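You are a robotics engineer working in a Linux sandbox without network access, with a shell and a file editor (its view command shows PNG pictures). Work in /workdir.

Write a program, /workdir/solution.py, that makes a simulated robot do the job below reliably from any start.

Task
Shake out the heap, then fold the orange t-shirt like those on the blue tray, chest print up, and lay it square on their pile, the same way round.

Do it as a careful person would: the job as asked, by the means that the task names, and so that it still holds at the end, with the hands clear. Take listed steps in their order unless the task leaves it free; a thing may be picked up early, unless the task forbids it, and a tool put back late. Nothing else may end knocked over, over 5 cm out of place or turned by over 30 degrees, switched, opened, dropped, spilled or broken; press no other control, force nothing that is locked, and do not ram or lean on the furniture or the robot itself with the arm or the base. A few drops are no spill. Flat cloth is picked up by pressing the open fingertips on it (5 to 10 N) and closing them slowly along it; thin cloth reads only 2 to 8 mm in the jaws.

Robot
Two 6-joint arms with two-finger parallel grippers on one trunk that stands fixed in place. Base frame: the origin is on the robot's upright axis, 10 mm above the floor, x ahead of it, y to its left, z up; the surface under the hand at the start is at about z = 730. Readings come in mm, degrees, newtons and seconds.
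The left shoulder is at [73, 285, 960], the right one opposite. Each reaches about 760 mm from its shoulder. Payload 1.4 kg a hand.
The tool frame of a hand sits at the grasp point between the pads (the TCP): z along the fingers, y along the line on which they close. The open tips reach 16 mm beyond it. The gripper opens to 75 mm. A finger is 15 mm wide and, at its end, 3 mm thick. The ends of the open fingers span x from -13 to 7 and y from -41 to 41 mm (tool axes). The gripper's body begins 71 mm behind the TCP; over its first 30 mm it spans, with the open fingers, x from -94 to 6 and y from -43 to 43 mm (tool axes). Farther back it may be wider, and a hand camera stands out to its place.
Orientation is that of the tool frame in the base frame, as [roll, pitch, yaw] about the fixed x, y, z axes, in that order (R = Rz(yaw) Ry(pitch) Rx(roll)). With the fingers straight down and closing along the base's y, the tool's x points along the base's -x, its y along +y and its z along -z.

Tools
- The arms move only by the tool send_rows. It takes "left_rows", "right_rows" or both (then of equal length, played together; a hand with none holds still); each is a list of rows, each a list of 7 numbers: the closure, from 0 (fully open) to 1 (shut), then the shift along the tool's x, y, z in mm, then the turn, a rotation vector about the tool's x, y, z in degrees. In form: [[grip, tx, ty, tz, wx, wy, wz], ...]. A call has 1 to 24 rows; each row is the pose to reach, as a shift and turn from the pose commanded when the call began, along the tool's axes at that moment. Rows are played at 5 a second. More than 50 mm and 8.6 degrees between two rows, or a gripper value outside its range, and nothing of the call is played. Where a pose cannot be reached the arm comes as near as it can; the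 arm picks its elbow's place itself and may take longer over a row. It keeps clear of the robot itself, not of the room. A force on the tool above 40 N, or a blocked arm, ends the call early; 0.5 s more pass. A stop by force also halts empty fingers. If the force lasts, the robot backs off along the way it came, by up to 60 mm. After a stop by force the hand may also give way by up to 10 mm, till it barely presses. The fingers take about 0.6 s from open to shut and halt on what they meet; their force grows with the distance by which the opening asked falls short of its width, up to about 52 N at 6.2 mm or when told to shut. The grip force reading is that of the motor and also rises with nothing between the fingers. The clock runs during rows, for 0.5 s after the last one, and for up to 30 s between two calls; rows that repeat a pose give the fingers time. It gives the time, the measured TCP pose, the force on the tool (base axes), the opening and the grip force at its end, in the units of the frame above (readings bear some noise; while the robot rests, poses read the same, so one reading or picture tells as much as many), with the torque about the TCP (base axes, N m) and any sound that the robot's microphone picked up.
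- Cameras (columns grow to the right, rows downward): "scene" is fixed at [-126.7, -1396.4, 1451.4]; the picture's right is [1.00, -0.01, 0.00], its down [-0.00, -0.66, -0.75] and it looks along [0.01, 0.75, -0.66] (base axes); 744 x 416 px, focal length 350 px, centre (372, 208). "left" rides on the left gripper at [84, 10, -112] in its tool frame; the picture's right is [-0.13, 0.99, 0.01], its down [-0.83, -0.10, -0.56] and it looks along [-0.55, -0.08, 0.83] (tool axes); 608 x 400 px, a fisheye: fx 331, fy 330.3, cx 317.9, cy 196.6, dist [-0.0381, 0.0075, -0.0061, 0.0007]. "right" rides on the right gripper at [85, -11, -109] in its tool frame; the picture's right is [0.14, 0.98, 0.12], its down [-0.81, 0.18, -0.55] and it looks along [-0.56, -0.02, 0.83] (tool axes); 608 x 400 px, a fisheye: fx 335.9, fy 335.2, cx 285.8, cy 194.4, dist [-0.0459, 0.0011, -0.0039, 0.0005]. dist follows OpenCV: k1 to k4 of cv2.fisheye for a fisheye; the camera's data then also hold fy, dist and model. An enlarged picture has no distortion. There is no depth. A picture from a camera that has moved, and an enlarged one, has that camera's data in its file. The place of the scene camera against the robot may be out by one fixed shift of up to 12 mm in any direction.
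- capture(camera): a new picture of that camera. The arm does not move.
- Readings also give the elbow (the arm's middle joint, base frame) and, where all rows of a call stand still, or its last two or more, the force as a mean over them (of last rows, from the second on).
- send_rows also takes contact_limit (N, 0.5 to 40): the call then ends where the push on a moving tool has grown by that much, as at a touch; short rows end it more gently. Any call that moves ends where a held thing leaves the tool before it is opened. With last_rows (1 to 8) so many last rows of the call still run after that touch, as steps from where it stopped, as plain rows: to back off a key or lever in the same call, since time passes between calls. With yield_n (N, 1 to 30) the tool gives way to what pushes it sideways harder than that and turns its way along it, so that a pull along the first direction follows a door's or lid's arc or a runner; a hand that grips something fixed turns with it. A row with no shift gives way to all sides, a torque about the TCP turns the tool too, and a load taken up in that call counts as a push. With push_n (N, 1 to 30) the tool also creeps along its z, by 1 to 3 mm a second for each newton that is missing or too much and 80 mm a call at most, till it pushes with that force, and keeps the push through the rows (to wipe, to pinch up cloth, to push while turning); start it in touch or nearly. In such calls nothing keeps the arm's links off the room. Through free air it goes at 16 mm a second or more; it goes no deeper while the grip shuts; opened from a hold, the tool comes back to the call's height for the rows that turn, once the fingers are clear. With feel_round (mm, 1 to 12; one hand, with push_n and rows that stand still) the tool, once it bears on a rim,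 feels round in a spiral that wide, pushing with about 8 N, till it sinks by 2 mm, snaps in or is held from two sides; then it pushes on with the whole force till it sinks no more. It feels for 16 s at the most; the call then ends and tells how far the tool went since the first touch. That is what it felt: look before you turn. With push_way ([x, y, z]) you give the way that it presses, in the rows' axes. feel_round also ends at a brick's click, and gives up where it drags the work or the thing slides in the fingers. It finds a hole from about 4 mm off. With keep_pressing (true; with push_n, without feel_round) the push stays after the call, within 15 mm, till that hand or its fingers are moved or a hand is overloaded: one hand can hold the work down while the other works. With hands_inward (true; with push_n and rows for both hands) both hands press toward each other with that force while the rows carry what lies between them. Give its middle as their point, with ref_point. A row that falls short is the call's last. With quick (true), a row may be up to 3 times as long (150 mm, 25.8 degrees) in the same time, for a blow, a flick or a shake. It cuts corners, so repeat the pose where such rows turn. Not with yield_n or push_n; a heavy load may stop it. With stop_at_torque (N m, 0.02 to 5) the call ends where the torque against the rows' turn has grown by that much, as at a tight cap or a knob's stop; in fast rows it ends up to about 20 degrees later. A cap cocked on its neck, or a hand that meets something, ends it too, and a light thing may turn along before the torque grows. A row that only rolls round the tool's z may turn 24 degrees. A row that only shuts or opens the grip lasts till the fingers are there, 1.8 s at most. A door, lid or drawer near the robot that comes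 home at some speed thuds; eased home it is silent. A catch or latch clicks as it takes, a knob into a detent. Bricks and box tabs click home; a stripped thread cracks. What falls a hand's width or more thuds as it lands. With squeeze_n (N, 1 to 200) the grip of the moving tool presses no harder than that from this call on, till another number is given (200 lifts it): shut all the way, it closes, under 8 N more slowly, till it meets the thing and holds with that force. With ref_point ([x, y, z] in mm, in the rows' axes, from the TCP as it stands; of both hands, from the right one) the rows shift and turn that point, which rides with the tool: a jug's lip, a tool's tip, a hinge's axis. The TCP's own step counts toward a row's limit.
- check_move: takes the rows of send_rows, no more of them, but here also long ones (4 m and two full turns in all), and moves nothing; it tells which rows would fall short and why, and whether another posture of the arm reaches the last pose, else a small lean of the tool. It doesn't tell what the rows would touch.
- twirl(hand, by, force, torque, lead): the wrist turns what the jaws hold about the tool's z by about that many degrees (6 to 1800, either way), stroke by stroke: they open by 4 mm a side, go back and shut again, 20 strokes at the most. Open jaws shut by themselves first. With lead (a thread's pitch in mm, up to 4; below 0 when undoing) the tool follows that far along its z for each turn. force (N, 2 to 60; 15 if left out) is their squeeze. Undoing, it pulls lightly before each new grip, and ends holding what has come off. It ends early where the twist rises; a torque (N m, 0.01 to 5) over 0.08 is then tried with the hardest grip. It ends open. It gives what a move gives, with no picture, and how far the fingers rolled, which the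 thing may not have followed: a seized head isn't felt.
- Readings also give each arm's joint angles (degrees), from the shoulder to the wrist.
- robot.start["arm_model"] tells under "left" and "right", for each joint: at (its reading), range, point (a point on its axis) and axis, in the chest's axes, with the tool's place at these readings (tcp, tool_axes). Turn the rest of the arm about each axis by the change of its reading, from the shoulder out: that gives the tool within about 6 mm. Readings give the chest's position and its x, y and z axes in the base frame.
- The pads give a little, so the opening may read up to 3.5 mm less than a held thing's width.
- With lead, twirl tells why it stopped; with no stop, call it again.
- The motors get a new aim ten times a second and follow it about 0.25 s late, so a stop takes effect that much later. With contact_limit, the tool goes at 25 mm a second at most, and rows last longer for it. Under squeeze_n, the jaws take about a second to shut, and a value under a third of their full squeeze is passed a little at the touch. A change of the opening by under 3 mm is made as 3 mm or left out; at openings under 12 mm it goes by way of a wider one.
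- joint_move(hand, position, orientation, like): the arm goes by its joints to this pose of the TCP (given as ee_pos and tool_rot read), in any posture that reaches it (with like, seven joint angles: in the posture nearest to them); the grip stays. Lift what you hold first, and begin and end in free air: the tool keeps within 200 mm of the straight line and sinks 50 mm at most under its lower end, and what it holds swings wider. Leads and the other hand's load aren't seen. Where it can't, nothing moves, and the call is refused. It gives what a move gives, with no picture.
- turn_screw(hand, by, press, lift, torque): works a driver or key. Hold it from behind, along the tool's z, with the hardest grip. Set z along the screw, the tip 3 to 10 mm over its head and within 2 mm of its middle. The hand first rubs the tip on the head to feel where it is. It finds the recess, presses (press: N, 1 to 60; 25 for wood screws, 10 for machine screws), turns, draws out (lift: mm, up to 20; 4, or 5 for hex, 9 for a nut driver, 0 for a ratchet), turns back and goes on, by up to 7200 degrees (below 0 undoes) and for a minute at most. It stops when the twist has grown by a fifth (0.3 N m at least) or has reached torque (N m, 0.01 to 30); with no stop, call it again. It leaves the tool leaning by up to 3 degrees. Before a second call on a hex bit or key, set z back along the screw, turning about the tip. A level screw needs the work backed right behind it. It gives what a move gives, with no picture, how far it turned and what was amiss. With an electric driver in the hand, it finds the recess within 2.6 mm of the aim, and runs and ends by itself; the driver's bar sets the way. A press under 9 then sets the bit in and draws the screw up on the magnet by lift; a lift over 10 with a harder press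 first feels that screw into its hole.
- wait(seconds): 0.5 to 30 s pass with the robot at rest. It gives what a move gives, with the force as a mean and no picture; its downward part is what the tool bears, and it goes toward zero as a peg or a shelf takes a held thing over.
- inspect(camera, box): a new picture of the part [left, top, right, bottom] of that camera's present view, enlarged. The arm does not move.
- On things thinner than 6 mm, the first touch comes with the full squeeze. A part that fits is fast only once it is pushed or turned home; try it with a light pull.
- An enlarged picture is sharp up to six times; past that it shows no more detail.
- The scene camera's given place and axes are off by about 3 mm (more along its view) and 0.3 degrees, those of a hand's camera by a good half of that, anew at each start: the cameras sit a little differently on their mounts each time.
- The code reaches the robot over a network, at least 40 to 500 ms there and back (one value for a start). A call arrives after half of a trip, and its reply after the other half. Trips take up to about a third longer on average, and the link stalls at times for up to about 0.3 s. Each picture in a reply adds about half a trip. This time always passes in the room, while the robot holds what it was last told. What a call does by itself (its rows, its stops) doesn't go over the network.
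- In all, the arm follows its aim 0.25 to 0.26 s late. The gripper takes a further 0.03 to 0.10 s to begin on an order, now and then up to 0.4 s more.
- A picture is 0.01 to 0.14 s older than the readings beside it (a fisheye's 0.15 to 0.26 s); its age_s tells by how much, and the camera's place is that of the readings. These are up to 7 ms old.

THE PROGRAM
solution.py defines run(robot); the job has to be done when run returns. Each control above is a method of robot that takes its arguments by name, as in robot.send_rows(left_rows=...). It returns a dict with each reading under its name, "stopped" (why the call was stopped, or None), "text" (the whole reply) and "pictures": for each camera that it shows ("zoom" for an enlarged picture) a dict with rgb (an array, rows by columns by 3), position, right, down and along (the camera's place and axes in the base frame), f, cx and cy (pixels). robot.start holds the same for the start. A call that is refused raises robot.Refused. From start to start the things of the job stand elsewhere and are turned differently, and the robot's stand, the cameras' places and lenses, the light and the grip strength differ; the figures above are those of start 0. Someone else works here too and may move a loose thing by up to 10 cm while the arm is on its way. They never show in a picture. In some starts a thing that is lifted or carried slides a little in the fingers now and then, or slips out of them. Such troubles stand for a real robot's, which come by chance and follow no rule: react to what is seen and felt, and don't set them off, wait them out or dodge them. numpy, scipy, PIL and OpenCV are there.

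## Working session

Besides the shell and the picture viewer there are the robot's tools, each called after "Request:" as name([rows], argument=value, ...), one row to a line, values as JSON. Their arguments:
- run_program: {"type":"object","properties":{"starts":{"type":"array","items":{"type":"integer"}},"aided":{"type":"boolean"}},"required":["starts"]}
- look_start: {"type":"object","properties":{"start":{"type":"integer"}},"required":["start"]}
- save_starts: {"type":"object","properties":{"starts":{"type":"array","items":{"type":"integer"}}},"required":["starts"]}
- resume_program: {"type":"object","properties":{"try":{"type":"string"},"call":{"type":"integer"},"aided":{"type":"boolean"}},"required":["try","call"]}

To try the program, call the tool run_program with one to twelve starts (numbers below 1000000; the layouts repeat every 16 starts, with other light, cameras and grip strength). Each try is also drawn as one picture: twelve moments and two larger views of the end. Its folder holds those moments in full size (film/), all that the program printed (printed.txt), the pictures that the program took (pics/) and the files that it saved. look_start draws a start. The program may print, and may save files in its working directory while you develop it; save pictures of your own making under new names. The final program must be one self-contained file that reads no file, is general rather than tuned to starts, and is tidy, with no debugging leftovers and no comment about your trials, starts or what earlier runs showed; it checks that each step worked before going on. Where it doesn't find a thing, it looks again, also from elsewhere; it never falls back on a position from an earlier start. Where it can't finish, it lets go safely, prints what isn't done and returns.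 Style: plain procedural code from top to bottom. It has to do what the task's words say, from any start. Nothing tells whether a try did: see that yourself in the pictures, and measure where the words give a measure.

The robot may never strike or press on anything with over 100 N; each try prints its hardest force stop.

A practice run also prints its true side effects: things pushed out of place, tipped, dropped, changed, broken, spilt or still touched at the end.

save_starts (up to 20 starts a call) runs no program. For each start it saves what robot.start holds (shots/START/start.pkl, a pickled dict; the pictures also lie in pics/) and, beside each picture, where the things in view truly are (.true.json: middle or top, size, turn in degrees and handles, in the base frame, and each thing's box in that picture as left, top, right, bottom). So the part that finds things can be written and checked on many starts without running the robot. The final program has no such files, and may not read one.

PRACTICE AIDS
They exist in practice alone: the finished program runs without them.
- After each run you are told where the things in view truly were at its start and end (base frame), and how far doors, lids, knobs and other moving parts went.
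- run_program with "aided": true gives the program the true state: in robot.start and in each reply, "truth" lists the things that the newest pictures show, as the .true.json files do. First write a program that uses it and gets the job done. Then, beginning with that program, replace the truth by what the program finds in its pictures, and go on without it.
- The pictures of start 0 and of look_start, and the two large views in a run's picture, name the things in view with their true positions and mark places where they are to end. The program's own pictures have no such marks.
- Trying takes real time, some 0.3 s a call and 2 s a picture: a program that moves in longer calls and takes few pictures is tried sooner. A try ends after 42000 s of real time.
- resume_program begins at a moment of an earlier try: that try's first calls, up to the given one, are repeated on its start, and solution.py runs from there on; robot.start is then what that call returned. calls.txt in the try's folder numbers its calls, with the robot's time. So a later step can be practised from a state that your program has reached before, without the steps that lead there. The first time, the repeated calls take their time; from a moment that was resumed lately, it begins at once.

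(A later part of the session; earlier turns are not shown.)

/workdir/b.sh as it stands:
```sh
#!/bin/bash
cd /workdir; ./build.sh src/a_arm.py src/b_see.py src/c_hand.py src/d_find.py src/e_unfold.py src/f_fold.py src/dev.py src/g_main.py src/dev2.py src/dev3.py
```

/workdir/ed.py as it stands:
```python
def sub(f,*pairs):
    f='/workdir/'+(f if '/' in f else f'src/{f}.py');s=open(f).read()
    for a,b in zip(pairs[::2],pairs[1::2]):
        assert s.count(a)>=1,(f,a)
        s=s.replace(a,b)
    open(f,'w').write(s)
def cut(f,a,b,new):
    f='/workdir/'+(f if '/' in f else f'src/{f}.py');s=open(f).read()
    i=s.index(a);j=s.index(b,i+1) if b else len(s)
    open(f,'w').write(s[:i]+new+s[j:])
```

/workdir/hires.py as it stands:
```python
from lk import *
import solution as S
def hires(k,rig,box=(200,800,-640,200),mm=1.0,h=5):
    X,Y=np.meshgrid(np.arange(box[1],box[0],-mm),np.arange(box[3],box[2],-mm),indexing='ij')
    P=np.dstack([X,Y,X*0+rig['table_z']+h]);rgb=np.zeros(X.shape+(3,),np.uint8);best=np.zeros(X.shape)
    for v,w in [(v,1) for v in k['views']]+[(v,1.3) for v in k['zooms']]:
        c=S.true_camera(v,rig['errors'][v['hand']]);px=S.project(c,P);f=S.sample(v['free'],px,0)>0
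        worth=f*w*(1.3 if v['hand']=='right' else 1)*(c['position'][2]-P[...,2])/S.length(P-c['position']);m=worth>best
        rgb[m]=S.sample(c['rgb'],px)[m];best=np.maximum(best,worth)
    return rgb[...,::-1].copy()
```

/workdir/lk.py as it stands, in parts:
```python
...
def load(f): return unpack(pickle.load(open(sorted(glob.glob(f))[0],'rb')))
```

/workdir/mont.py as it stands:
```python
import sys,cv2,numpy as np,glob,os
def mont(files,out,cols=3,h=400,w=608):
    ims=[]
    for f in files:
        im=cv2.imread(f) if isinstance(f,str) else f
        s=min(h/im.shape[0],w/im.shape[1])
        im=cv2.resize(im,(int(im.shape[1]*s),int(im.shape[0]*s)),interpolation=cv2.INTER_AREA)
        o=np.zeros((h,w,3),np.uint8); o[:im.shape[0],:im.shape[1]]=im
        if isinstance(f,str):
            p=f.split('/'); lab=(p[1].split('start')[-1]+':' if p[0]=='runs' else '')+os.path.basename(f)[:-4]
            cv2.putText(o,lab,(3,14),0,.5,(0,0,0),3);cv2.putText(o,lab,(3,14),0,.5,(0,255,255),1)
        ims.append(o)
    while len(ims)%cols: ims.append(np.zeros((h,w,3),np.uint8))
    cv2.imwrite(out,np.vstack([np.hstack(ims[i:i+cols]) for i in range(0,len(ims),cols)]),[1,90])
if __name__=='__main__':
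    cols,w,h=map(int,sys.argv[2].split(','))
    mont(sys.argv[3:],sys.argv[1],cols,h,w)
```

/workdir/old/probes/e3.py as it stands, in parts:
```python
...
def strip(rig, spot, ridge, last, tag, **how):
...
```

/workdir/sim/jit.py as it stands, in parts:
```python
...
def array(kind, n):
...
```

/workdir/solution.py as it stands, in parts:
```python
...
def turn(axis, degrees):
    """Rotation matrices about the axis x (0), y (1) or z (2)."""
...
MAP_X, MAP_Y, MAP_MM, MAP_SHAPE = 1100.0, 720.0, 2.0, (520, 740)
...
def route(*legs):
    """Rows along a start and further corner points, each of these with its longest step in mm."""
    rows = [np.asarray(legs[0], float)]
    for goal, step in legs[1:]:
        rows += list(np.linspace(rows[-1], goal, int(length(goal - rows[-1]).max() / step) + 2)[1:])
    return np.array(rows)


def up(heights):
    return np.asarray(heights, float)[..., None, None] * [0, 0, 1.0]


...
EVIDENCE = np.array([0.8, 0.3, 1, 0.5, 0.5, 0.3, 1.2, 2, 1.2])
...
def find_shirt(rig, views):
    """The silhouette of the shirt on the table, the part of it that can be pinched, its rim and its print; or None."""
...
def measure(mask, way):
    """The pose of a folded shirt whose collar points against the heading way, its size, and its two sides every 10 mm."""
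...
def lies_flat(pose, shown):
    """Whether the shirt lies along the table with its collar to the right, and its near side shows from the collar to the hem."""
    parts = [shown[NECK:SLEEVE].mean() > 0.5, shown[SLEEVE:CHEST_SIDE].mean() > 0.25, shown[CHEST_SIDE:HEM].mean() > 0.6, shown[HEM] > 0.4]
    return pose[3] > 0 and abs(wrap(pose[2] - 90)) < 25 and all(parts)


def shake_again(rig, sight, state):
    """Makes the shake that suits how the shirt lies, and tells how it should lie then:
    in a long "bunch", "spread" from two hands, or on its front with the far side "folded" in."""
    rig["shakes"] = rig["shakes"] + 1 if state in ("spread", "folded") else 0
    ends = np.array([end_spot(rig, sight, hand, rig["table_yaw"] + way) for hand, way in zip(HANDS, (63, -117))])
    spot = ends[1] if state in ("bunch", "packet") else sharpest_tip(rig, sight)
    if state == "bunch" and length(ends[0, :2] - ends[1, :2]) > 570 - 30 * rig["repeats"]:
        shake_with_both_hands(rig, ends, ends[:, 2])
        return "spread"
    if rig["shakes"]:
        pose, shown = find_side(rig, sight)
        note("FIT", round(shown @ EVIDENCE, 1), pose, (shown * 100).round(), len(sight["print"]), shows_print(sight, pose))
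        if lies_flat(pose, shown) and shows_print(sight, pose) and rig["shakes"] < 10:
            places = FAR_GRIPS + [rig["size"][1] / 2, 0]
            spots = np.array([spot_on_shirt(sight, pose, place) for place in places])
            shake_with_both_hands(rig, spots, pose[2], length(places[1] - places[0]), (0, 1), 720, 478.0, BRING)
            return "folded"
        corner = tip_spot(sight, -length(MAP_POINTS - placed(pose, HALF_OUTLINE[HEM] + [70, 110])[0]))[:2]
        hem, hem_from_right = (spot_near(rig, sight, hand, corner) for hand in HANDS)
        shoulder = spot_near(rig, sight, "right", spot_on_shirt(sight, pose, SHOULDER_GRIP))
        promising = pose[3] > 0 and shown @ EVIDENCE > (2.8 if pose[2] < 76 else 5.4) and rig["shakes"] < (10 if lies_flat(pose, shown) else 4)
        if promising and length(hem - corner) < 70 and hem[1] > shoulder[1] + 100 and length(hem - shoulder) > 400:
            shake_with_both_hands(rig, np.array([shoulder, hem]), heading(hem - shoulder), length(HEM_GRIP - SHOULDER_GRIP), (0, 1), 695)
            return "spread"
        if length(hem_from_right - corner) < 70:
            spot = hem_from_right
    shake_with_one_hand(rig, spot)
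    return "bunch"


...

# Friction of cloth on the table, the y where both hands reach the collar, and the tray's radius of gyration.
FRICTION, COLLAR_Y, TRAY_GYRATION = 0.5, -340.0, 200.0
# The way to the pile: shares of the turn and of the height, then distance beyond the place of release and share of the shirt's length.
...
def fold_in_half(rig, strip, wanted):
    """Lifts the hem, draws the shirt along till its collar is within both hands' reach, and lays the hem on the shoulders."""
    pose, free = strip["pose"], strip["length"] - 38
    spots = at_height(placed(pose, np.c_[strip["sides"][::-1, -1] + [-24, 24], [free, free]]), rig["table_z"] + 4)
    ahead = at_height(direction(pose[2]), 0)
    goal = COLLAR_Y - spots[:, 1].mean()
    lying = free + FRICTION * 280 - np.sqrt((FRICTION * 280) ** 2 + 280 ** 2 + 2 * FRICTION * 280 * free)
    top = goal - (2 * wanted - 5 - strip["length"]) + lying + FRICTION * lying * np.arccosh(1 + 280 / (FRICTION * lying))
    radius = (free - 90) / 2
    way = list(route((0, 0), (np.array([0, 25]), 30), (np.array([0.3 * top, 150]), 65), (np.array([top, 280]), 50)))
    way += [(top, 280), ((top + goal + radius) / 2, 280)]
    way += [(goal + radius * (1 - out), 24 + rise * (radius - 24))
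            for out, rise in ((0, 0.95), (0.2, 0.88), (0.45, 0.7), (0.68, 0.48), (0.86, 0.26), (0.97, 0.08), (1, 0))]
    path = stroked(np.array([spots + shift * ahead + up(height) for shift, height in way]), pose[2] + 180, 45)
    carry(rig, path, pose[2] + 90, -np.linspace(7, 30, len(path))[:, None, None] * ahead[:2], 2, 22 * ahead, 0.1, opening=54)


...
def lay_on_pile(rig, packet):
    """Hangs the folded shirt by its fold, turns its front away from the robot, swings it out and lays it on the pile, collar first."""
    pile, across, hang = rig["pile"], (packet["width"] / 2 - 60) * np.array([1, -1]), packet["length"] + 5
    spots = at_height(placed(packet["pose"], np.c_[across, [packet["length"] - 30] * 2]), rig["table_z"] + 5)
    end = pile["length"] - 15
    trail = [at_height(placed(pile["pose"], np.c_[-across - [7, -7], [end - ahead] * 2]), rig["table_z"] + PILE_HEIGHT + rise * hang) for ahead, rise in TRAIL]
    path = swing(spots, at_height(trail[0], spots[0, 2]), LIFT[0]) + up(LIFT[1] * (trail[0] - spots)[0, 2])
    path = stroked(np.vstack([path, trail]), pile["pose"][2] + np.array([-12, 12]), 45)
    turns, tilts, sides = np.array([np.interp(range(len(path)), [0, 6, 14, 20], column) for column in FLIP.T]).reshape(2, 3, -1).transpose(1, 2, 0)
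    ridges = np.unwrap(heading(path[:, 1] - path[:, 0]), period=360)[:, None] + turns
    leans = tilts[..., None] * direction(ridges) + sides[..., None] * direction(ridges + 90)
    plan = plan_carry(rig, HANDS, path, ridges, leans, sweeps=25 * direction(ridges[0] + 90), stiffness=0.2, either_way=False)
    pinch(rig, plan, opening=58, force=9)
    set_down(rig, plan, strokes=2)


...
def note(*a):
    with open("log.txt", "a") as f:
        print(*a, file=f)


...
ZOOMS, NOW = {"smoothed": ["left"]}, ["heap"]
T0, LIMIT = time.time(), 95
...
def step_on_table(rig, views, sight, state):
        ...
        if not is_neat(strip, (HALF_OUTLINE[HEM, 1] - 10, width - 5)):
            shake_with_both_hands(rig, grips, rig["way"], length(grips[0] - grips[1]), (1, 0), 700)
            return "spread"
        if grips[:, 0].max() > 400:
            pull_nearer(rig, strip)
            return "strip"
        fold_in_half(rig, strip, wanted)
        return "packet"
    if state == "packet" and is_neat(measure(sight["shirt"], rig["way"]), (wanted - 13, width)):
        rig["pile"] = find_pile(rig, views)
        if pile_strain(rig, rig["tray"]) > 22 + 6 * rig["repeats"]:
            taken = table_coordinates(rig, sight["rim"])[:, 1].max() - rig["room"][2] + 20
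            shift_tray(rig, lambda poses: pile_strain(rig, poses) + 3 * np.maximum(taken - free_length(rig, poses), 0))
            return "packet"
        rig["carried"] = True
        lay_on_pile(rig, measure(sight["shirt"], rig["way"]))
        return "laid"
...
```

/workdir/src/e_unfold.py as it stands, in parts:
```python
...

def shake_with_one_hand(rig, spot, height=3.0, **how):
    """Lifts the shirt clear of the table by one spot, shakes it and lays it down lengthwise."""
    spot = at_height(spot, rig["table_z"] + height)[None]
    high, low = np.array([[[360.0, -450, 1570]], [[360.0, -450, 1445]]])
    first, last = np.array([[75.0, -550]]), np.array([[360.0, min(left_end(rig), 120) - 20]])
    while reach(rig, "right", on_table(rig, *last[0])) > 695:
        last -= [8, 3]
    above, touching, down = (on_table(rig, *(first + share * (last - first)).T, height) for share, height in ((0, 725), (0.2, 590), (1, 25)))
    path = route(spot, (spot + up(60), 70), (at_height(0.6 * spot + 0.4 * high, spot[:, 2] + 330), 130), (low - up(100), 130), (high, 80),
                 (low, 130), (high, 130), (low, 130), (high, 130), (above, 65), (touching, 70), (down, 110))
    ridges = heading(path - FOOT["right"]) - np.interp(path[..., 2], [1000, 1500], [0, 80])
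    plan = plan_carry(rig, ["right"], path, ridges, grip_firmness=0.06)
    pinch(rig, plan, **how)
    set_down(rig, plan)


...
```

```bash
cd /workdir; for op in fold_in_half lay_on_pile fold_near_side pull_nearer; do echo $op; for f in runs/023*/log.txt runs/026*/log.txt runs/027*/log.txt; do grep -A4 "PLAN $op" $f | grep " n13 " | grep -oE "g[0-9.]+/[0-9]+" | awk -F'[g/]' '$2<20{printf "%s/%s ",$2,$3}END{if(NR)printf "| "}'; done; echo; done; export OMP_NUM_THREADS=1; BOX="(230,680,-420,80)" H=20 python vw.py 027 3,14,2,12 2 0.8 3:13 14:9 2:13 12:13
```

```text
fold_in_half
8.1/17 4.7/54 | 5.5/6 3.0/51 | 3.2/52 2.6/46 | 5.9/7 3.0/57 | 5.8/6 6.1/7 | 6.7/9 7.0/6 | 7.2/6 5.1/33 | 6.4/7 2.7/8 | 7.5/5 2.3/9 | 
lay_on_pile
5.6/39 7.1/44 | 8.5/12 6.7/42 | 6.6/37 7.0/39 | 6.5/44 8.1/35 | 7.0/36 7.2/42 | 6.3/42 6.3/44 | 8.6/11 7.8/38 | 8.7/11 7.4/43 | 8.3/9 7.5/39 | 
fold_near_side
3.7/10 3.3/17 | 4.1/8 3.1/53 | 5.4/9 4.3/13 | 4.6/9 2.9/49 | 4.6/6 2.7/56 | 6.2/6 2.9/52 | 3.6/19 3.4/18 | 5.5/6 2.3/54 | 4.9/13 2.1/57 | 
pull_nearer
6.5/23 5.0/14 | 6.3/6 4.8/52 | 4.4/53 4.1/53 | 7.3/13 7.3/11 | 6.7/21 6.1/15 | 3.6/56 4.8/55 | 4.7/11 4.5/53 | 4.0/55 8.5/9 | 6.0/17 5.2/53 | 
```

View /workdir/v/m.jpg

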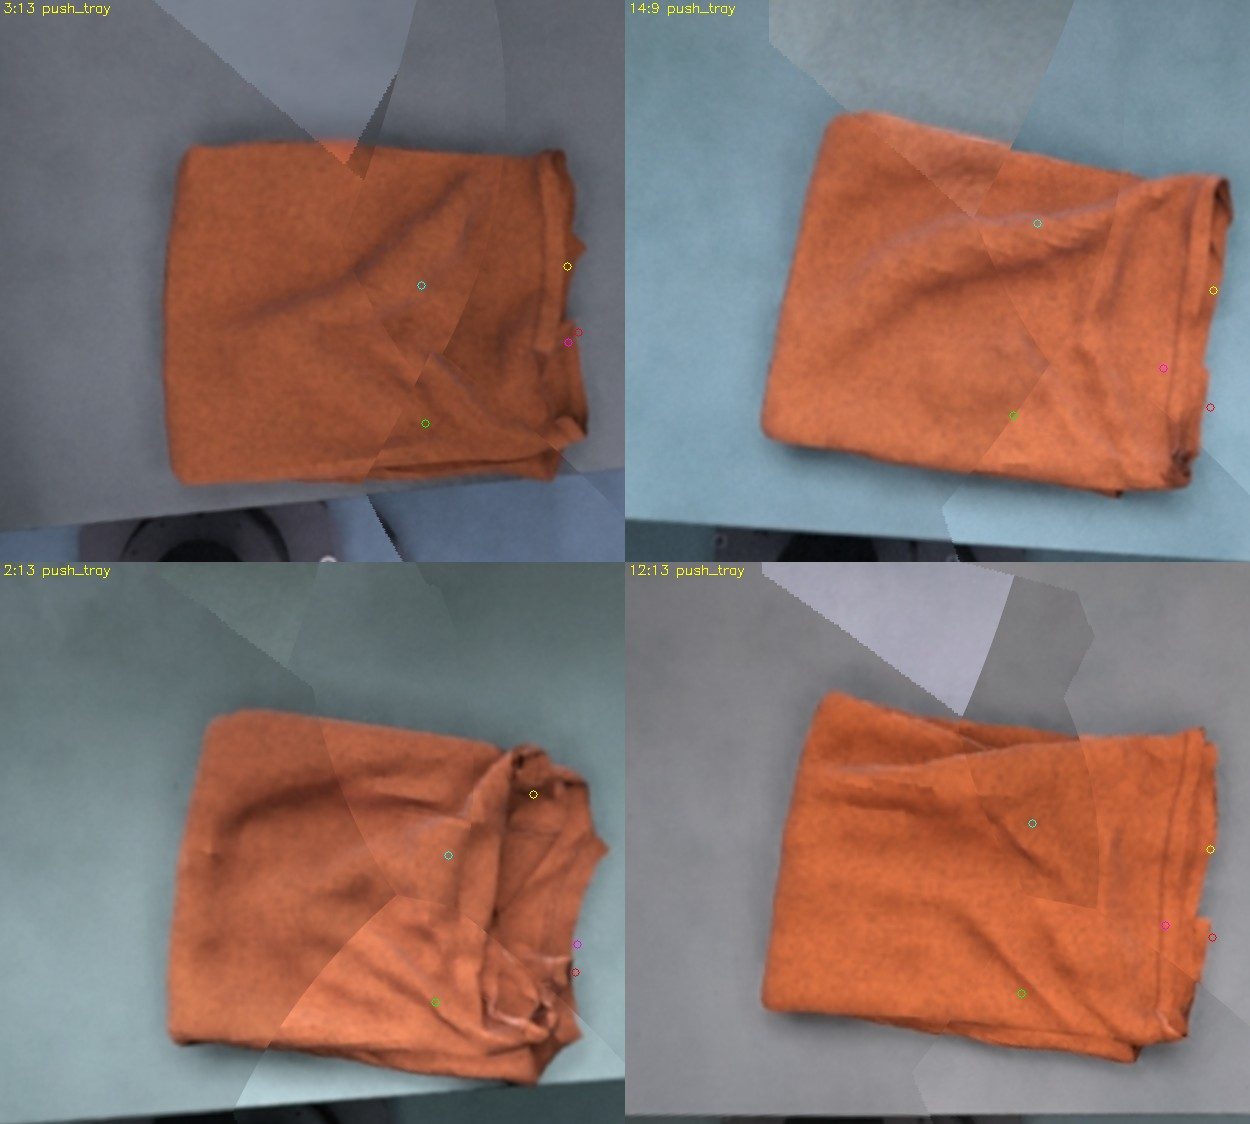

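```bash
cd /workdir; export OMP_NUM_THREADS=1; BOX="(270,660,-90,130)" H=8 python vw.py 027 3,14,2,12 8 1.15 3:11 3:12 14:7 14:8 2:11 2:12 12:11 12:12; cp v/m.jpg v/m1.jpg; BOX="(270,660,-90,130)" H=8 python vw.py 026 0,10,11,8 8 1.15 0:19 0:20 10:26 10:27 11:24 11:25 8:13 8:14; python -c "
import cv2,numpy as np
cv2.imwrite('v/m.jpg',np.vstack([cv2.imread('v/m1.jpg'),cv2.imread('v/m.jpg')]))"
```

```text
(no output)
```

View /workdir/v/m.jpg

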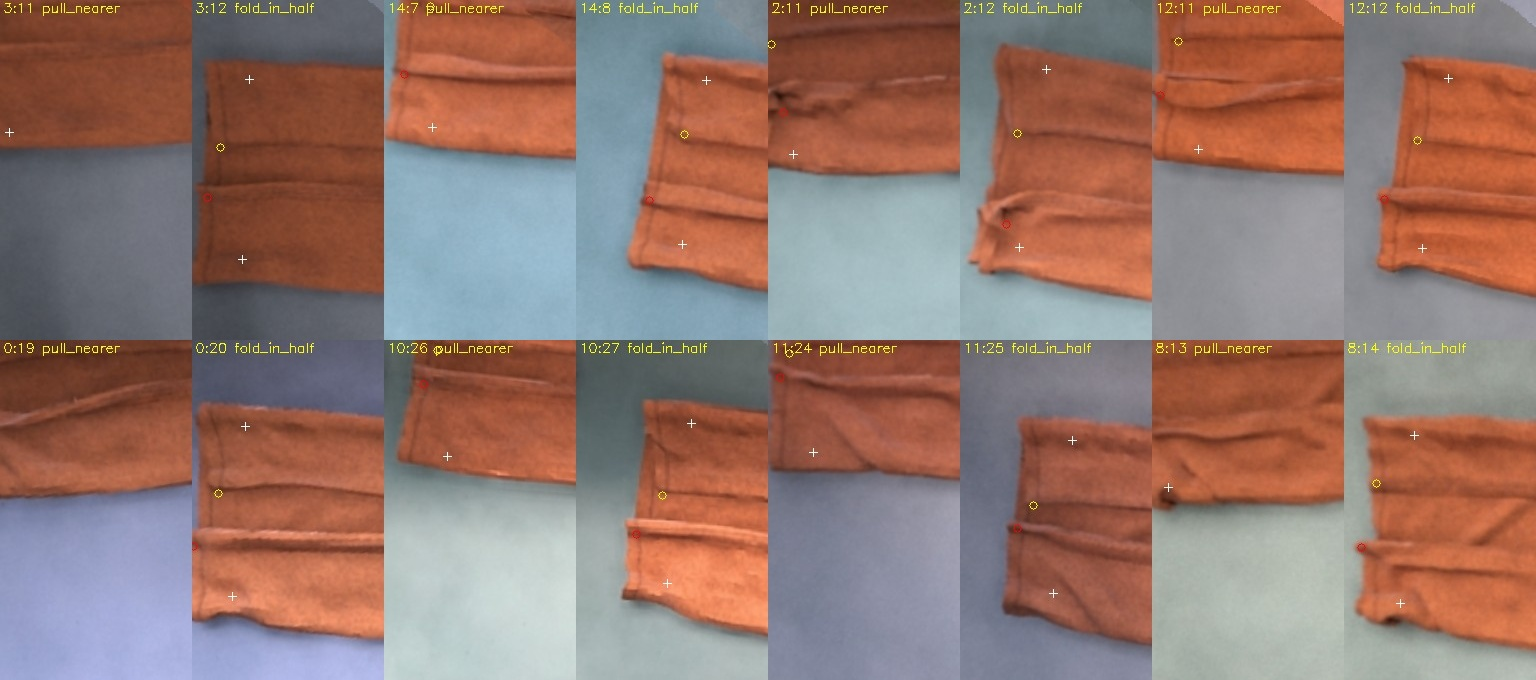

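```bash
cd /workdir; python - <<'E'
from ed import *
sub('e_unfold','''        promising = pose[3] > 0 and shown @ EVIDENCE > (2.8 if pose[2] < 76 else 5.4) and rig["shakes"] < (10 if lies_flat(pose, shown) else 4)
''','''        wide_open = lies_flat(pose, shown) or sight["shirt"].sum() * MAP_MM ** 2 > 240000
        likely = shown @ EVIDENCE > (2.8 if pose[2] < 76 else 5.4)
        promising = pose[3] > 0 and rig["shakes"] < (10 if wide_open else 4 if likely else 0)
''')
sub('f_fold','strip["length"] - 38','strip["length"] - 30','(2 * wanted - 5 - strip["length"])','(2 * wanted - 15 - free)',
'''    way = list(route((0, 0), (np.array([0, 25]), 30), (np.array([0.3 * top, 150]), 65), (np.array([top, 280]), 50)))
    way += [(top, 280), ((top + goal + radius) / 2, 280)]
    way += [(goal + radius * (1 - out), 24 + rise * (radius - 24))
''','''    way = list(route((0, 0, 0), (np.array([0, 0, 25]), 30), (np.array([0.3 * top, 0, 150]), 65), (np.array([top, 0, 280]), 50)))
    way += [(top, 0, 280), ((top + goal + radius) / 2, DRIFT / 2, 280)]
    way += [(goal + radius * (1 - out), DRIFT, 24 + rise * (radius - 24))
''',
'np.array([spots + shift * ahead + up(height) for shift, height in way])','spots + (np.array(way) @ turn(2, pose[2]).T)[:, None]',
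'2, 22 * ahead, 0.1, opening=54)','2, 25 * ahead, 0.1, opening=60)',
'''# Friction of cloth on the table, the y where both hands reach the collar, and the tray's radius of gyration.
FRICTION, COLLAR_Y, TRAY_GYRATION = 0.5, -340.0, 200.0''','''# Friction of cloth on the table, and how far a shirt that is drawn along by its hem drifts toward the robot.
FRICTION, DRIFT = 0.5, 21.0
# The y where both hands reach the collar, and the tray's radius of gyration.
COLLAR_Y, TRAY_GYRATION = -340.0, 200.0''',
'end = pile["length"] - 15','end = (pile["length"] + packet["length"]) / 2 - 11')
sub('g_main','(wanted - 13, width)','(wanted - 5, width)')
E
cat > src/dev3.py <<'E'
REDO = True
SNAPS = {}
LIMIT = 105
plain_lies_square = lies_square
def lies_square(rig, views):
    note("STRICT", plain_lies_square(rig, views))
    return time.time() - T0 > 68 * 60 or NOW[0] != "smoothed" and plain_lies_square(rig, views)
E
./b.sh; cat sim/dry.py; export OMP_NUM_THREADS=1; cat > t10.py <<'E'
import sys,re
from hires import *
import importlib.util
sp=importlib.util.spec_from_file_location('sol','/workdir/solution.py');M=importlib.util.module_from_spec(sp);sp.loader.exec_module(M)
M.note=print;M.pinch=lambda*a,**k:0;M.set_down=lambda*a,**k:0
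for d,i in (('027_start3',12),('027_start14',8),('026_start11',25)):
    rig=load(f'runs/{d}/k00_rig.pkl');k=load(f'runs/{d}/k{i:02d}_look.pkl');rig['tray']=k['tray']
    M.fold_in_half(rig,M.measure(M.find_shirt(rig,k['views'])['shirt'],85),340)
E
python t10.py
```

```text
"""the built solution.py on the local bot, from a flat shirt; catches slips of the dev wrappers"""
from bot import *
os.makedirs('/tmp/dry'+sys.argv[2]+'',exist_ok=True);os.chdir('/tmp/dry'+sys.argv[2]+'');os.system('rm -f /tmp/dry'+sys.argv[2]+'/*')
S=types.ModuleType('S');exec(compile(open('/workdir/solution.py').read(),'solution.py','exec'),S.__dict__)
b=Bot(int(sys.argv[1]));r0=b.rig(S);c=S.on_table(r0,330,(r0['room'][2]+S.left_end(r0))/2);b.flat(c[0],c[1],r0['table_yaw']-90,1)
S.survey=lambda rig:rig.update({k:r0[k] for k in ('errors','room','table','tray','table_z','table_yaw','aim')})
S.HALF_OUTLINE[-2:,1]=645;S.SAMPLES,S.NORMALS,S.EDGES=S.outline_samples(S.HALF_OUTLINE);S.HEM_GRIP[1]=S.FAR_GRIPS[1,1]=625
S.pile_strain=lambda *a:0;S.MOST_STEPS=int(sys.argv[3]);S.FAR_TOLERANCE=99;S.is_neat=lambda *a:True
getattr(S,'plain_job',S.job).__defaults__=(sys.argv[2],);S.run(b)
PLAN fold_in_half 26 4.0 4 121 [362.   80.3 731.2 568.5  71.6 731.2] [-4.4 35.  -7.1  9.4 42.9 -6.8] [ 321.5 -379.3  759.2  527.9 -388.1  759.2] [ -7.1  20.9 -55.9   7.7  29.4 -18.8]
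PLAN fold_in_half 26 4.0 4 108 [379.6  15.6 750.  568.5 -12.7 750. ] [-7.8 29.6 -7.1  2.9 28.2 -6.9] [ 301.5 -363.4  778.   490.4 -391.8  778. ] [-12.8  11.  -53.7   2.4  18.6 -14.5]
PLAN fold_in_half 26 4.0 4 108 [369.   30.3 735.9 545.4   8.6 735.9] [-7.7 31.3 -7.1  5.5 28.4 -6.9] [ 298.7 -368.5  763.9  475.1 -390.3  763.9] [-11.5  12.4 -56.9   4.3  18.8 -16.1]
```

Request:
run_program(starts=[16,17,18,19,20,21,22,23,25,28,29,31], aided=true)

```text
start 16: the program ran to its end; ended at 505 s after 369 calls; force stops 0; side effects: none; picture: runs/030_start16/film.png
truly, at the start (base frame, mm): orange t-shirt middle [479.0, -250.0, 769.0], its own corners (two of the hem, then the upper outer ends) [[434.0, -151.0, 739.0], [470.0, -196.0, 732.0], [372.0, -171.0, 738.0], [547.0, -155.0, 731.0]], the middle of its top edge [469.0, -351.0, 735.0], 13% lying open
truly, at the end (base frame, mm): orange t-shirt middle [468.0, 452.0, 780.0], its own corners (two of the hem, then the upper outer ends) [[632.0, 553.0, 774.0], [610.0, 390.0, 779.0], [534.0, 510.0, 776.0], [564.0, 415.0, 778.0]], the middle of its top edge [647.0, 431.0, 774.0], 28% lying open; folded orange t-shirt middle [485.0, 439.0, 760.0]
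The shirt is folded and lies on the pile.

start 17: the program ran to its end; ended at 512 s after 328 calls; force stops 0; side effects: none; picture: runs/030_start17/film.png
truly, at the start (base frame, mm): orange t-shirt middle [434.0, -290.0, 774.0], its own corners (two of the hem, then the upper outer ends) [[516.0, -186.0, 735.0], [496.0, -222.0, 735.0], [382.0, -182.0, 739.0], [437.0, -193.0, 735.0]], the middle of its top edge [401.0, -361.0, 760.0], 15% lying open; folded orange t-shirt middle [512.0, 351.0, 766.0]; folded orange t-shirt middle [509.0, 343.0, 747.0]; shirt tray middle [514.0, 347.0, 740.0], turned -76.0 degrees
truly, at the end (base frame, mm): orange t-shirt middle [487.0, -190.0, 753.0], its own corners (two of the hem, then the upper outer ends) [[663.0, 58.0, 749.0], [533.0, -200.0, 765.0], [425.0, -452.0, 745.0], [565.0, -368.0, 740.0]], the middle of its top edge [448.0, -271.0, 739.0], 28% lying open; folded orange t-shirt middle [512.0, 351.0, 766.0]; folded orange t-shirt middle [509.0, 343.0, 747.0]
Not done: the shirt is on the pile, but not smooth and square on it.

start 18: the program ran to its end; ended at 667 s after 372 calls; force stops 0; side effects: none; picture: runs/030_start18/film.png
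truly, at the start (base frame, mm): orange t-shirt middle [443.0, -206.0, 769.0], its own corners (two of the hem, then the upper outer ends) [[455.0, -157.0, 747.0], [428.0, -265.0, 750.0], [264.0, -199.0, 738.0], [533.0, -177.0, 738.0]], the middle of its top edge [370.0, -287.0, 739.0], 17% lying open; folded orange t-shirt middle [454.0, 377.0, 769.0]; folded orange t-shirt middle [447.0, 372.0, 750.0]; shirt tray middle [453.0, 373.0, 743.0], turned -101.0 degrees
truly, at the end (base frame, mm): orange t-shirt middle [436.0, 365.0, 790.0], its own corners (two of the hem, then the upper outer ends) [[619.0, 421.0, 783.0], [571.0, 276.0, 789.0], [512.0, 400.0, 795.0], [488.0, 289.0, 789.0]], the middle of its top edge [604.0, 319.0, 780.0], 28% lying open; folded orange t-shirt middle [452.0, 380.0, 769.0]; folded orange t-shirt middle [445.0, 375.0, 750.0]; shirt tray middle [452.0, 376.0, 743.0], turned -103.0 degrees
Not done: the shirt is on the pile, but not smooth and square on it.

start 19: the program ran to its end; ended at 517 s after 390 calls; force stops 1, the hardest at 47 N; side effects: shirt on the floor; picture: runs/030_start19/film.png
truly, at the start (base frame, mm): orange t-shirt middle [482.0, -255.0, 774.0], its own corners (two of the hem, then the upper outer ends) [[535.0, -164.0, 733.0], [521.0, -200.0, 733.0], [372.0, -214.0, 733.0], [468.0, -172.0, 732.0]], the middle of its top edge [465.0, -318.0, 756.0], 13% lying open; folded orange t-shirt middle [478.0, 383.0, 763.0]; folded orange t-shirt middle [474.0, 376.0, 744.0]; shirt tray middle [479.0, 379.0, 737.0], turned -79.0 degrees
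truly, at the end (base frame, mm): orange t-shirt middle [226.0, -373.0, 14.0], its own corners (two of the hem, then the upper outer ends) [[139.0, -311.0, 34.0], [339.0, -452.0, 58.0], [359.0, -523.0, 1.0], [153.0, -379.0, 26.0]], the middle of its top edge [277.0, -416.0, 28.0], 18% lying open; folded orange t-shirt middle [470.0, 367.0, 762.0]; folded orange t-shirt middle [465.0, 366.0, 744.0]
Trying again: a move ended early (stopped in row 3 (right hand): the force on the tool passed its limit at 47 N (the readings are from after the stop); the commanded pose is now the measured one)
The shirt is folded and lies on the pile.

start 20: the program ran to its end; ended at 495 s after 331 calls; force stops 0; side effects: none; picture: runs/030_start20/film.png
truly, at the start (base frame, mm): orange t-shirt middle [501.0, -322.0, 776.0], its own corners (two of the hem, then the upper outer ends) [[457.0, -378.0, 735.0], [474.0, -330.0, 735.0], [590.0, -371.0, 740.0], [442.0, -411.0, 735.0]], the middle of its top edge [418.0, -236.0, 737.0], 13% lying open
truly, at the end (base frame, mm): orange t-shirt middle [498.0, 337.0, 782.0], its own corners (two of the hem, then the upper outer ends) [[625.0, 456.0, 779.0], [668.0, 301.0, 777.0], [552.0, 416.0, 786.0], [587.0, 296.0, 780.0]], the middle of its top edge [674.0, 368.0, 777.0], 28% lying open; folded orange t-shirt middle [509.0, 349.0, 763.0]; folded orange t-shirt middle [504.0, 343.0, 746.0]
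The shirt is folded and lies on the pile.

start 21: the program ran to its end; ended at 609 s after 368 calls; force stops 0; side effects: none; picture: runs/030_start21/film.png
truly, at the start (base frame, mm): orange t-shirt middle [385.0, -303.0, 770.0], its own corners (two of the hem, then the upper outer ends) [[320.0, -363.0, 732.0], [351.0, -338.0, 732.0], [438.0, -392.0, 732.0], [382.0, -371.0, 732.0]], the middle of its top edge [446.0, -244.0, 773.0], 12% lying open; folded orange t-shirt middle [512.0, 331.0, 763.0]; folded orange t-shirt middle [507.0, 324.0, 744.0]; shirt tray middle [513.0, 327.0, 737.0], turned -80.0 degrees
truly, at the end (base frame, mm): orange t-shirt middle [561.0, -317.0, 742.0], its own corners (two of the hem, then the upper outer ends) [[432.0, -4.0, 732.0], [624.0, 23.0, 755.0], [393.0, -450.0, 732.0], [486.0, -516.0, 732.0]], the middle of its top edge [606.0, -591.0, 765.0], 46% lying open; folded orange t-shirt middle [512.0, 331.0, 763.0]; folded orange t-shirt middle [507.0, 324.0, 744.0]
Trying again: a move ended early (it fell short)
Trying again: a move ended early (it fell short)
Not done: the shirt is on the pile, but not smooth and square on it.

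start 22: the program ran to its end; ended at 470 s after 288 calls; force stops 0; side effects: none; picture: runs/030_start22/film.png
truly, at the start (base frame, mm): orange t-shirt middle [499.0, -289.0, 779.0], its own corners (two of the hem, then the upper outer ends) [[580.0, -201.0, 743.0], [562.0, -234.0, 743.0], [434.0, -186.0, 771.0], [498.0, -181.0, 742.0]], the middle of its top edge [444.0, -344.0, 789.0], 15% lying open
truly, at the end (base frame, mm): orange t-shirt middle [525.0, -178.0, 743.0], its own corners (two of the hem, then the upper outer ends) [[218.0, 76.0, 709.0], [249.0, -374.0, 640.0], [690.0, -536.0, 756.0], [708.0, 143.0, 761.0]], the middle of its top edge [593.0, -191.0, 743.0], 71% lying open; folded orange t-shirt middle [505.0, 413.0, 773.0]; folded orange t-shirt middle [498.0, 408.0, 754.0]
Not done: the shirt is on the pile, but not smooth and square on it.

start 23: the program ran to its end; ended at 563 s after 369 calls; force stops 0; side effects: none; picture: runs/030_start23/film.png
truly, at the start (base frame, mm): orange t-shirt middle [402.0, -309.0, 769.0], its own corners (two of the hem, then the upper outer ends) [[428.0, -239.0, 742.0], [443.0, -349.0, 734.0], [345.0, -357.0, 733.0], [502.0, -269.0, 733.0]], the middle of its top edge [368.0, -430.0, 737.0], 14% lying open; folded orange t-shirt middle [563.0, 301.0, 765.0]; folded orange t-shirt middle [556.0, 296.0, 746.0]
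truly, at the end (base frame, mm): orange t-shirt middle [545.0, 316.0, 787.0], its own corners (two of the hem, then the upper outer ends) [[696.0, 444.0, 794.0], [681.0, 219.0, 776.0], [626.0, 348.0, 794.0], [630.0, 296.0, 782.0]], the middle of its top edge [719.0, 283.0, 776.0], 28% lying open
Not done: the shirt is on the pile, but not smooth and square on it.

start 25: the program ran to its end; ended at 633 s after 406 calls; force stops 0; side effects: none; picture: runs/030_start25/film.png
truly, at the start (base frame, mm): orange t-shirt middle [453.0, -256.0, 781.0], its own corners (two of the hem, then the upper outer ends) [[406.0, -385.0, 736.0], [435.0, -336.0, 736.0], [515.0, -352.0, 736.0], [457.0, -337.0, 757.0]], the middle of its top edge [470.0, -202.0, 767.0], 14% lying open; folded orange t-shirt middle [522.0, 402.0, 767.0]; folded orange t-shirt middle [516.0, 396.0, 748.0]; shirt tray middle [522.0, 398.0, 740.0], turned -90.0 degrees
truly, at the end (base frame, mm): orange t-shirt middle [481.0, 400.0, 783.0], its own corners (two of the hem, then the upper outer ends) [[629.0, 529.0, 778.0], [610.0, 368.0, 783.0], [558.0, 435.0, 790.0], [554.0, 318.0, 777.0]], the middle of its top edge [656.0, 393.0, 778.0], 28% lying open; folded orange t-shirt middle [503.0, 403.0, 763.0]
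Not done: the shirt is on the pile, but not smooth and square on it.

start 28: the program ran to its end; ended at 590 s after 375 calls; force stops 0; side effects: none; picture: runs/030_start28/film.png
truly, at the start (base frame, mm): orange t-shirt middle [416.0, -268.0, 781.0], its own corners (two of the hem, then the upper outer ends) [[477.0, -374.0, 754.0], [411.0, -278.0, 746.0], [537.0, -254.0, 787.0], [375.0, -372.0, 746.0]], the middle of its top edge [450.0, -162.0, 748.0], 14% lying open; folded orange t-shirt middle [532.0, 365.0, 777.0]; folded orange t-shirt middle [525.0, 360.0, 758.0]; shirt tray middle [531.0, 360.0, 751.0], turned -105.0 degrees
truly, at the end (base frame, mm): orange t-shirt middle [515.0, 368.0, 802.0], its own corners (two of the hem, then the upper outer ends) [[674.0, 414.0, 792.0], [641.0, 282.0, 791.0], [586.0, 388.0, 802.0], [577.0, 305.0, 795.0]], the middle of its top edge [698.0, 317.0, 786.0], 26% lying open; folded orange t-shirt middle [533.0, 362.0, 777.0]; folded orange t-shirt middle [526.0, 358.0, 758.0]; shirt tray middle [532.0, 358.0, 751.0], turned -105.0 degrees
Not done: the shirt is on the pile, but not smooth and square on it.

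start 29: the program ran to its end; ended at 608 s after 423 calls; force stops 0; side effects: none; picture: runs/030_start29/film.png
truly, at the start (base frame, mm): orange t-shirt middle [451.0, -261.0, 767.0], its own corners (two of the hem, then the upper outer ends) [[380.0, -128.0, 736.0], [387.0, -215.0, 744.0], [348.0, -203.0, 741.0], [522.0, -209.0, 735.0]], the middle of its top edge [425.0, -394.0, 738.0], 15% lying open; folded orange t-shirt middle [499.0, 394.0, 766.0]; folded orange t-shirt middle [495.0, 388.0, 747.0]; shirt tray middle [500.0, 390.0, 739.0], turned -82.0 degrees
truly, at the end (base frame, mm): orange t-shirt middle [447.0, 381.0, 781.0], its own corners (two of the hem, then the upper outer ends) [[556.0, 527.0, 785.0], [578.0, 342.0, 783.0], [523.0, 433.0, 783.0], [539.0, 331.0, 780.0]], the middle of its top edge [627.0, 414.0, 777.0], 29% lying open; folded orange t-shirt middle [470.0, 380.0, 746.0]
Not done: the shirt is on the pile, but not smooth and square on it.

start 31: the program ran to its end; ended at 629 s after 332 calls; force stops 0; side effects: none; picture: runs/030_start31/film.png
truly, at the start (base frame, mm): orange t-shirt middle [431.0, -268.0, 784.0], its own corners (two of the hem, then the upper outer ends) [[488.0, -355.0, 754.0], [405.0, -245.0, 786.0], [549.0, -369.0, 754.0], [372.0, -372.0, 747.0]], the middle of its top edge [463.0, -182.0, 749.0], 13% lying open; folded orange t-shirt middle [475.0, 361.0, 778.0]; folded orange t-shirt middle [467.0, 357.0, 759.0]; shirt tray middle [473.0, 357.0, 752.0], turned -108.0 degrees
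truly, at the end (base frame, mm): orange t-shirt middle [410.0, -228.0, 759.0], its own corners (two of the hem, then the upper outer ends) [[335.0, -389.0, 758.0], [421.0, -386.0, 757.0], [336.0, -272.0, 751.0], [491.0, -280.0, 760.0]], the middle of its top edge [401.0, -392.0, 748.0], 25% lying open; folded orange t-shirt middle [475.0, 361.0, 778.0]; folded orange t-shirt middle [467.0, 357.0, 759.0]; shirt tray middle [473.0, 357.0, 752.0], turned -108.0 degrees
Not done: the shirt is on the pile, but not smooth and square on it.
```

```bash
cd /workdir; python st.py 030 16,17,18,19,20,21,22,23,25,28,29,31 | sed -E 's/ @[0-9]+//; s/one_hand/1h/; s/spread FIT/s/; s/bunch both/b/; s/ \|[0-9]+m$//; s/NEAT //' | tr '\n' ';' | sed 's/== /\n/g'
```

```text
start 16;1 heap 1h;2 bunch 1h;3 b;4 s 4.5 h304.7 -1 0 F 1h;5 b;6 s 4.7 h60.1 1 0 F both;7 s 7.1 h85.5 1 643 T both;8 folded FAR [133.4 153 ] 6.0303339 FIT 7.4 h97.7 1 0 F both;9 s 7.2 h92.5 1 739 T both;10 folded FAR [133.2 144.3] 6.961452 fold_near_side;11 strip 672 258 1.028 125..137 pull_nearer;12 strip 669 255 1.022 120..132 fold_in_half;13 packet 334 271 1.038 133..140 push_tray;14 packet 335 273 1.033 133..140 lay_on_pile(-1);15 laid smooth;16 smoothed SQUARE [49.5 -18.5 14.7 5.9] [-38.6 0 ] 1.7 896 887 [43.4 8.8] [45.1 8 ] F END done push_tray push_tray;
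start 17;1 heap 1h;2 bunch 1h;3 b;4 s 4.4 h147.9 1 1 F 1h;5 b;6 s 4.6 h50.2 1 0 F both;7 s 4.1 h103.4 1 333 F both;8 s 5.1 h107.4 1 0 F both;9 s 4.6 h107.5 1 173 F both;10 s 5.7 h106.7 1 0 F 1h;11 b;12 s 4.2 h115.6 1 0 F 1h;13 b;14 s 6.1 h316.2 -1 0 F 1h;15 bunch 1h;16 bunch 1h END askew;
start 18;1 heap 1h;2 b;3 s 4.3 h183.5 1 0 F 1h;4 b;5 s 4.9 h288.5 -1 0 F 1h;6 b;7 s 3.2 h294.7 -1 0 F 1h;8 b;9 s 5.5 h38.1 1 0 F both;10 s 6.5 h94.3 1 730 T both;11 folded FAR [142 94.3] 3.958237049 FIT 6.9 h90.5 1 0 F both;12 s 7.0 h84.8 1 809 T both;13 folded FAR [129.5 122.8] 2.399292 fold_near_side;14 strip 669 253 1.019 120..130 pull_nearer;15 strip 662 253 1.021 119..130 fold_in_half;16 packet 330 268 1.03 131..137 push_tray;17 packet 329 267 1.035 130..137 lay_on_pile(-1) END askew push_tray;
start 19;1 heap 1h;2 bunch 1h;3 b;4 s 5.5 h320.6 -1 922 T 1h;5 b;6 s 4.9 h44.4 1 0 F both;7 s 6.5 h96.4 1 430 T both;8 folded FAR [128.6 133.2] 3.847390 fold_near_side;9 strip 667 251 1.022 119..129 pull_nearer;10 strip 662 252 1.011 116..135 fold_in_half;11 packet 337 248 1.04 121..133 push_tray;12 packet 335 258 1.028 127..132 push_tray;13 packet 336 256 1.026 127..133 lay_on_pile(-1);14 laid 1h TROUBLE a move ended early (stopped in row 3 (right hand): the force on the tool passed it;15 laid smooth;16 smoothed SQUARE [1.3 10.5 -4.1 2.8] [4.1 2.2] 0.1 801 785 [46.2 7.6] [44.9 7.8] T END done push_tray push_tray push_tray;
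start 20;1 heap 1h;2 bunch 1h;3 b;4 s 6.2 h117 1 0 F both;5 s 4.4 h86.6 1 121 F both;6 s 6.5 h81.5 1 0 F both;7 s 7.1 h91.8 1 644 T both;8 folded FAR [138 127.4] 2.78312277 fold_near_side;9 strip 669 250 1.011 112..128 pull_nearer;10 strip 662 250 1.018 117..128 fold_in_half;11 packet 332 262 1.041 130..135 push_tray;12 packet 332 262 1.038 130..135 lay_on_pile(-2);13 laid smooth;14 smoothed SQUARE [6 15.4 15 4.4] [25.3 -6.3] -1.0 1072 992 [44.4 9.8] [44.7 8.4] F END done push_tray push_tray;
start 21;1 heap 1h;2 bunch 1h;3 b;4 s 5.8 h30.3 1 928 T both;5 s 6.5 h85.1 1 0 F both;6 s 7.5 h87 1 661 T both;7 folded FAR [137.7 127.3] 2.950409 fold_near_side TROUBLE a move ended early (it fell short);8 folded FAR [136.9 125.7] 2.900594 fold_near_side TROUBLE a move ended early (it fell short);9 heap 1h;10 b;11 s 4.9 h39.2 1 1 F both;12 s 6.0 h91.8 1 778 T both;13 folded FAR [62.1 139.5] 3.7094717 FIT 5.0 h91.6 1 12 F 1h;14 b;15 s 5.1 h275.9 -1 0 F 1h;16 bunch 1h;17 bunch 1h;18 b END askew;
start 22;1 heap 1h;2 b;3 s 4.1 h305.1 -1 0 F 1h;4 b;5 s 3.7 h291.3 -1 875 F 1h;6 b;7 s 4.6 h113.3 1 0 F 1h;8 bunch 1h;9 bunch 1h;10 b;11 s 3.9 h254.8 -1 0 F 1h;12 bunch 1h;13 bunch 1h;14 b END askew;
start 23;1 heap 1h;2 bunch 1h;3 b;4 s 3.8 h263.1 1 0 F 1h;5 bunch 1h;6 bunch 1h;7 b;8 s 4.2 h181.4 1 0 F 1h;9 b;10 s 5.9 h115.7 1 0 F both;11 s 7.0 h90.9 1 0 F both;12 s 7.4 h88.3 1 665 T both;13 folded FAR [132.4 130.9] 3.740982 fold_near_side;14 strip 660 259 1.018 122..133 pull_nearer;15 strip 664 261 1.013 113..135 fold_in_half;16 packet 329 273 1.03 134..139 push_tray;17 packet 328 274 1.03 134..139 lay_on_pile END askew push_tray;
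start 25;1 heap 1h;2 bunch 1h;3 b;4 s 3.7 h91 -1 1502 F 1h;5 bunch 1h;6 b;7 s 6.9 h253.8 -1 6 F 1h;8 b;9 s 5.7 h41.6 1 838 T both;10 s 7.0 h89.3 1 0 F both;11 s 7.2 h88.8 1 640 T both;12 folded FAR [141.9 123.7] 4.714282 fold_near_side;13 strip 670 248 1.026 117..128 pull_nearer;14 strip 660 248 1.022 113..128 fold_in_half;15 packet 330 267 1.034 129..139 push_tray;16 packet 334 267 1.032 129..138 push_tray;17 packet 333 266 1.035 131..139 lay_on_pile(-1);18 laid smooth END askew push_tray push_tray;
start 28;1 heap 1h;2 b;3 s 3.8 h64 1 0 F both;4 s 4.5 h119.8 1 741 F both;5 s 4.5 h296.4 -1 0 F 1h;6 b;7 s 3.5 h220.1 -1 0 F 1h;8 b;9 s 4.4 h43.2 1 0 F both;10 s 5.4 h67.4 1 852 T both;11 s 5.7 h87.8 1 0 F both;12 s 6.9 h91.4 1 756 T both;13 folded FAR [128.7 134.8] 3.314723 fold_near_side;14 strip 677 258 1.014 119..131 pull_nearer;15 strip 674 258 1.007 120..132 fold_in_half;16 packet 336 267 1.044 131..135 push_tray;17 packet 336 266 1.045 129..136 lay_on_pile(-2) END askew push_tray;
start 29;1 heap 1h;2 b;3 s 5.8 h72.7 1 0 F both;4 s 4.0 h280 -1 0 F 1h;5 b;6 s 4.1 h272.3 -1 0 F 1h;7 b;8 s 3.7 h105.2 1 0 F 1h;9 b;10 s 5.8 h36.6 1 0 F both;11 s 6.9 h93.2 1 776 T both;12 folded FAR [150.3 116.3] 6.204851 fold_near_side;13 strip 672 257 1.015 113..134 pull_nearer;14 strip 660 260 1.028 117..142 fold_in_half;15 packet 349 280 1.004 120..151 push_tray;16 packet 347 281 1.009 122..149 push_tray;17 packet 343 280 1.01 122..148 lay_on_pile;18 laid smooth END askew push_tray push_tray push_tray;
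start 31;1 heap 1h;2 bunch 1h;3 b;4 s 3.4 h55.6 1 0 F both;5 s 6.7 h84.9 1 794 T both;6 folded FAR [49.5 243 ] 3.36095476 FIT 5.5 h110.6 1 0 F both;7 s 5.1 h107 1 216 F both;8 s 5.4 h105.5 1 0 F both;9 s 5.0 h108.1 1 238 F both;10 s 5.1 h109.3 1 0 F 1h;11 b;12 s 4.8 h41.6 1 0 F both;13 s 5.7 h97.5 1 678 T both;14 folded FAR [136.6 118.9] 6.861477 fold_near_side;15 strip 661 246 1.03 117..129 pull_nearer;16 strip 661 248 1.016 117..128 fold_in_half END askew;
```

```bash
cd /workdir; export OMP_NUM_THREADS=1; python fin.py 030 16,17,18,19,20,21,22,23,25,28,29,31
```

```text
16:16 corners(left,ahead) 131,152 -126,144 117,-182 -121,-172 | hem,sleeves 127,135 -37,129 75,42 -16,81 | neck 7,161 | thick 35.0 | pile 145,133 -116,160 113,-184 -136,-183
19:16 corners(left,ahead) -648,224 -564,222 -436,-69 -605,-98 | hem,sleeves -545,-59 -581,183 -636,233 -599,-16 | neck -577,112 | thick -707.0 | pile 148,136 -139,135 138,-158 -141,-181
20:14 corners(left,ahead) 124,148 -142,157 101,-173 -149,-156 | hem,sleeves 86,131 -73,149 59,54 -65,70 | neck -6,166 | thick 35.0 | pile 147,130 -113,162 108,-187 -143,-176
```

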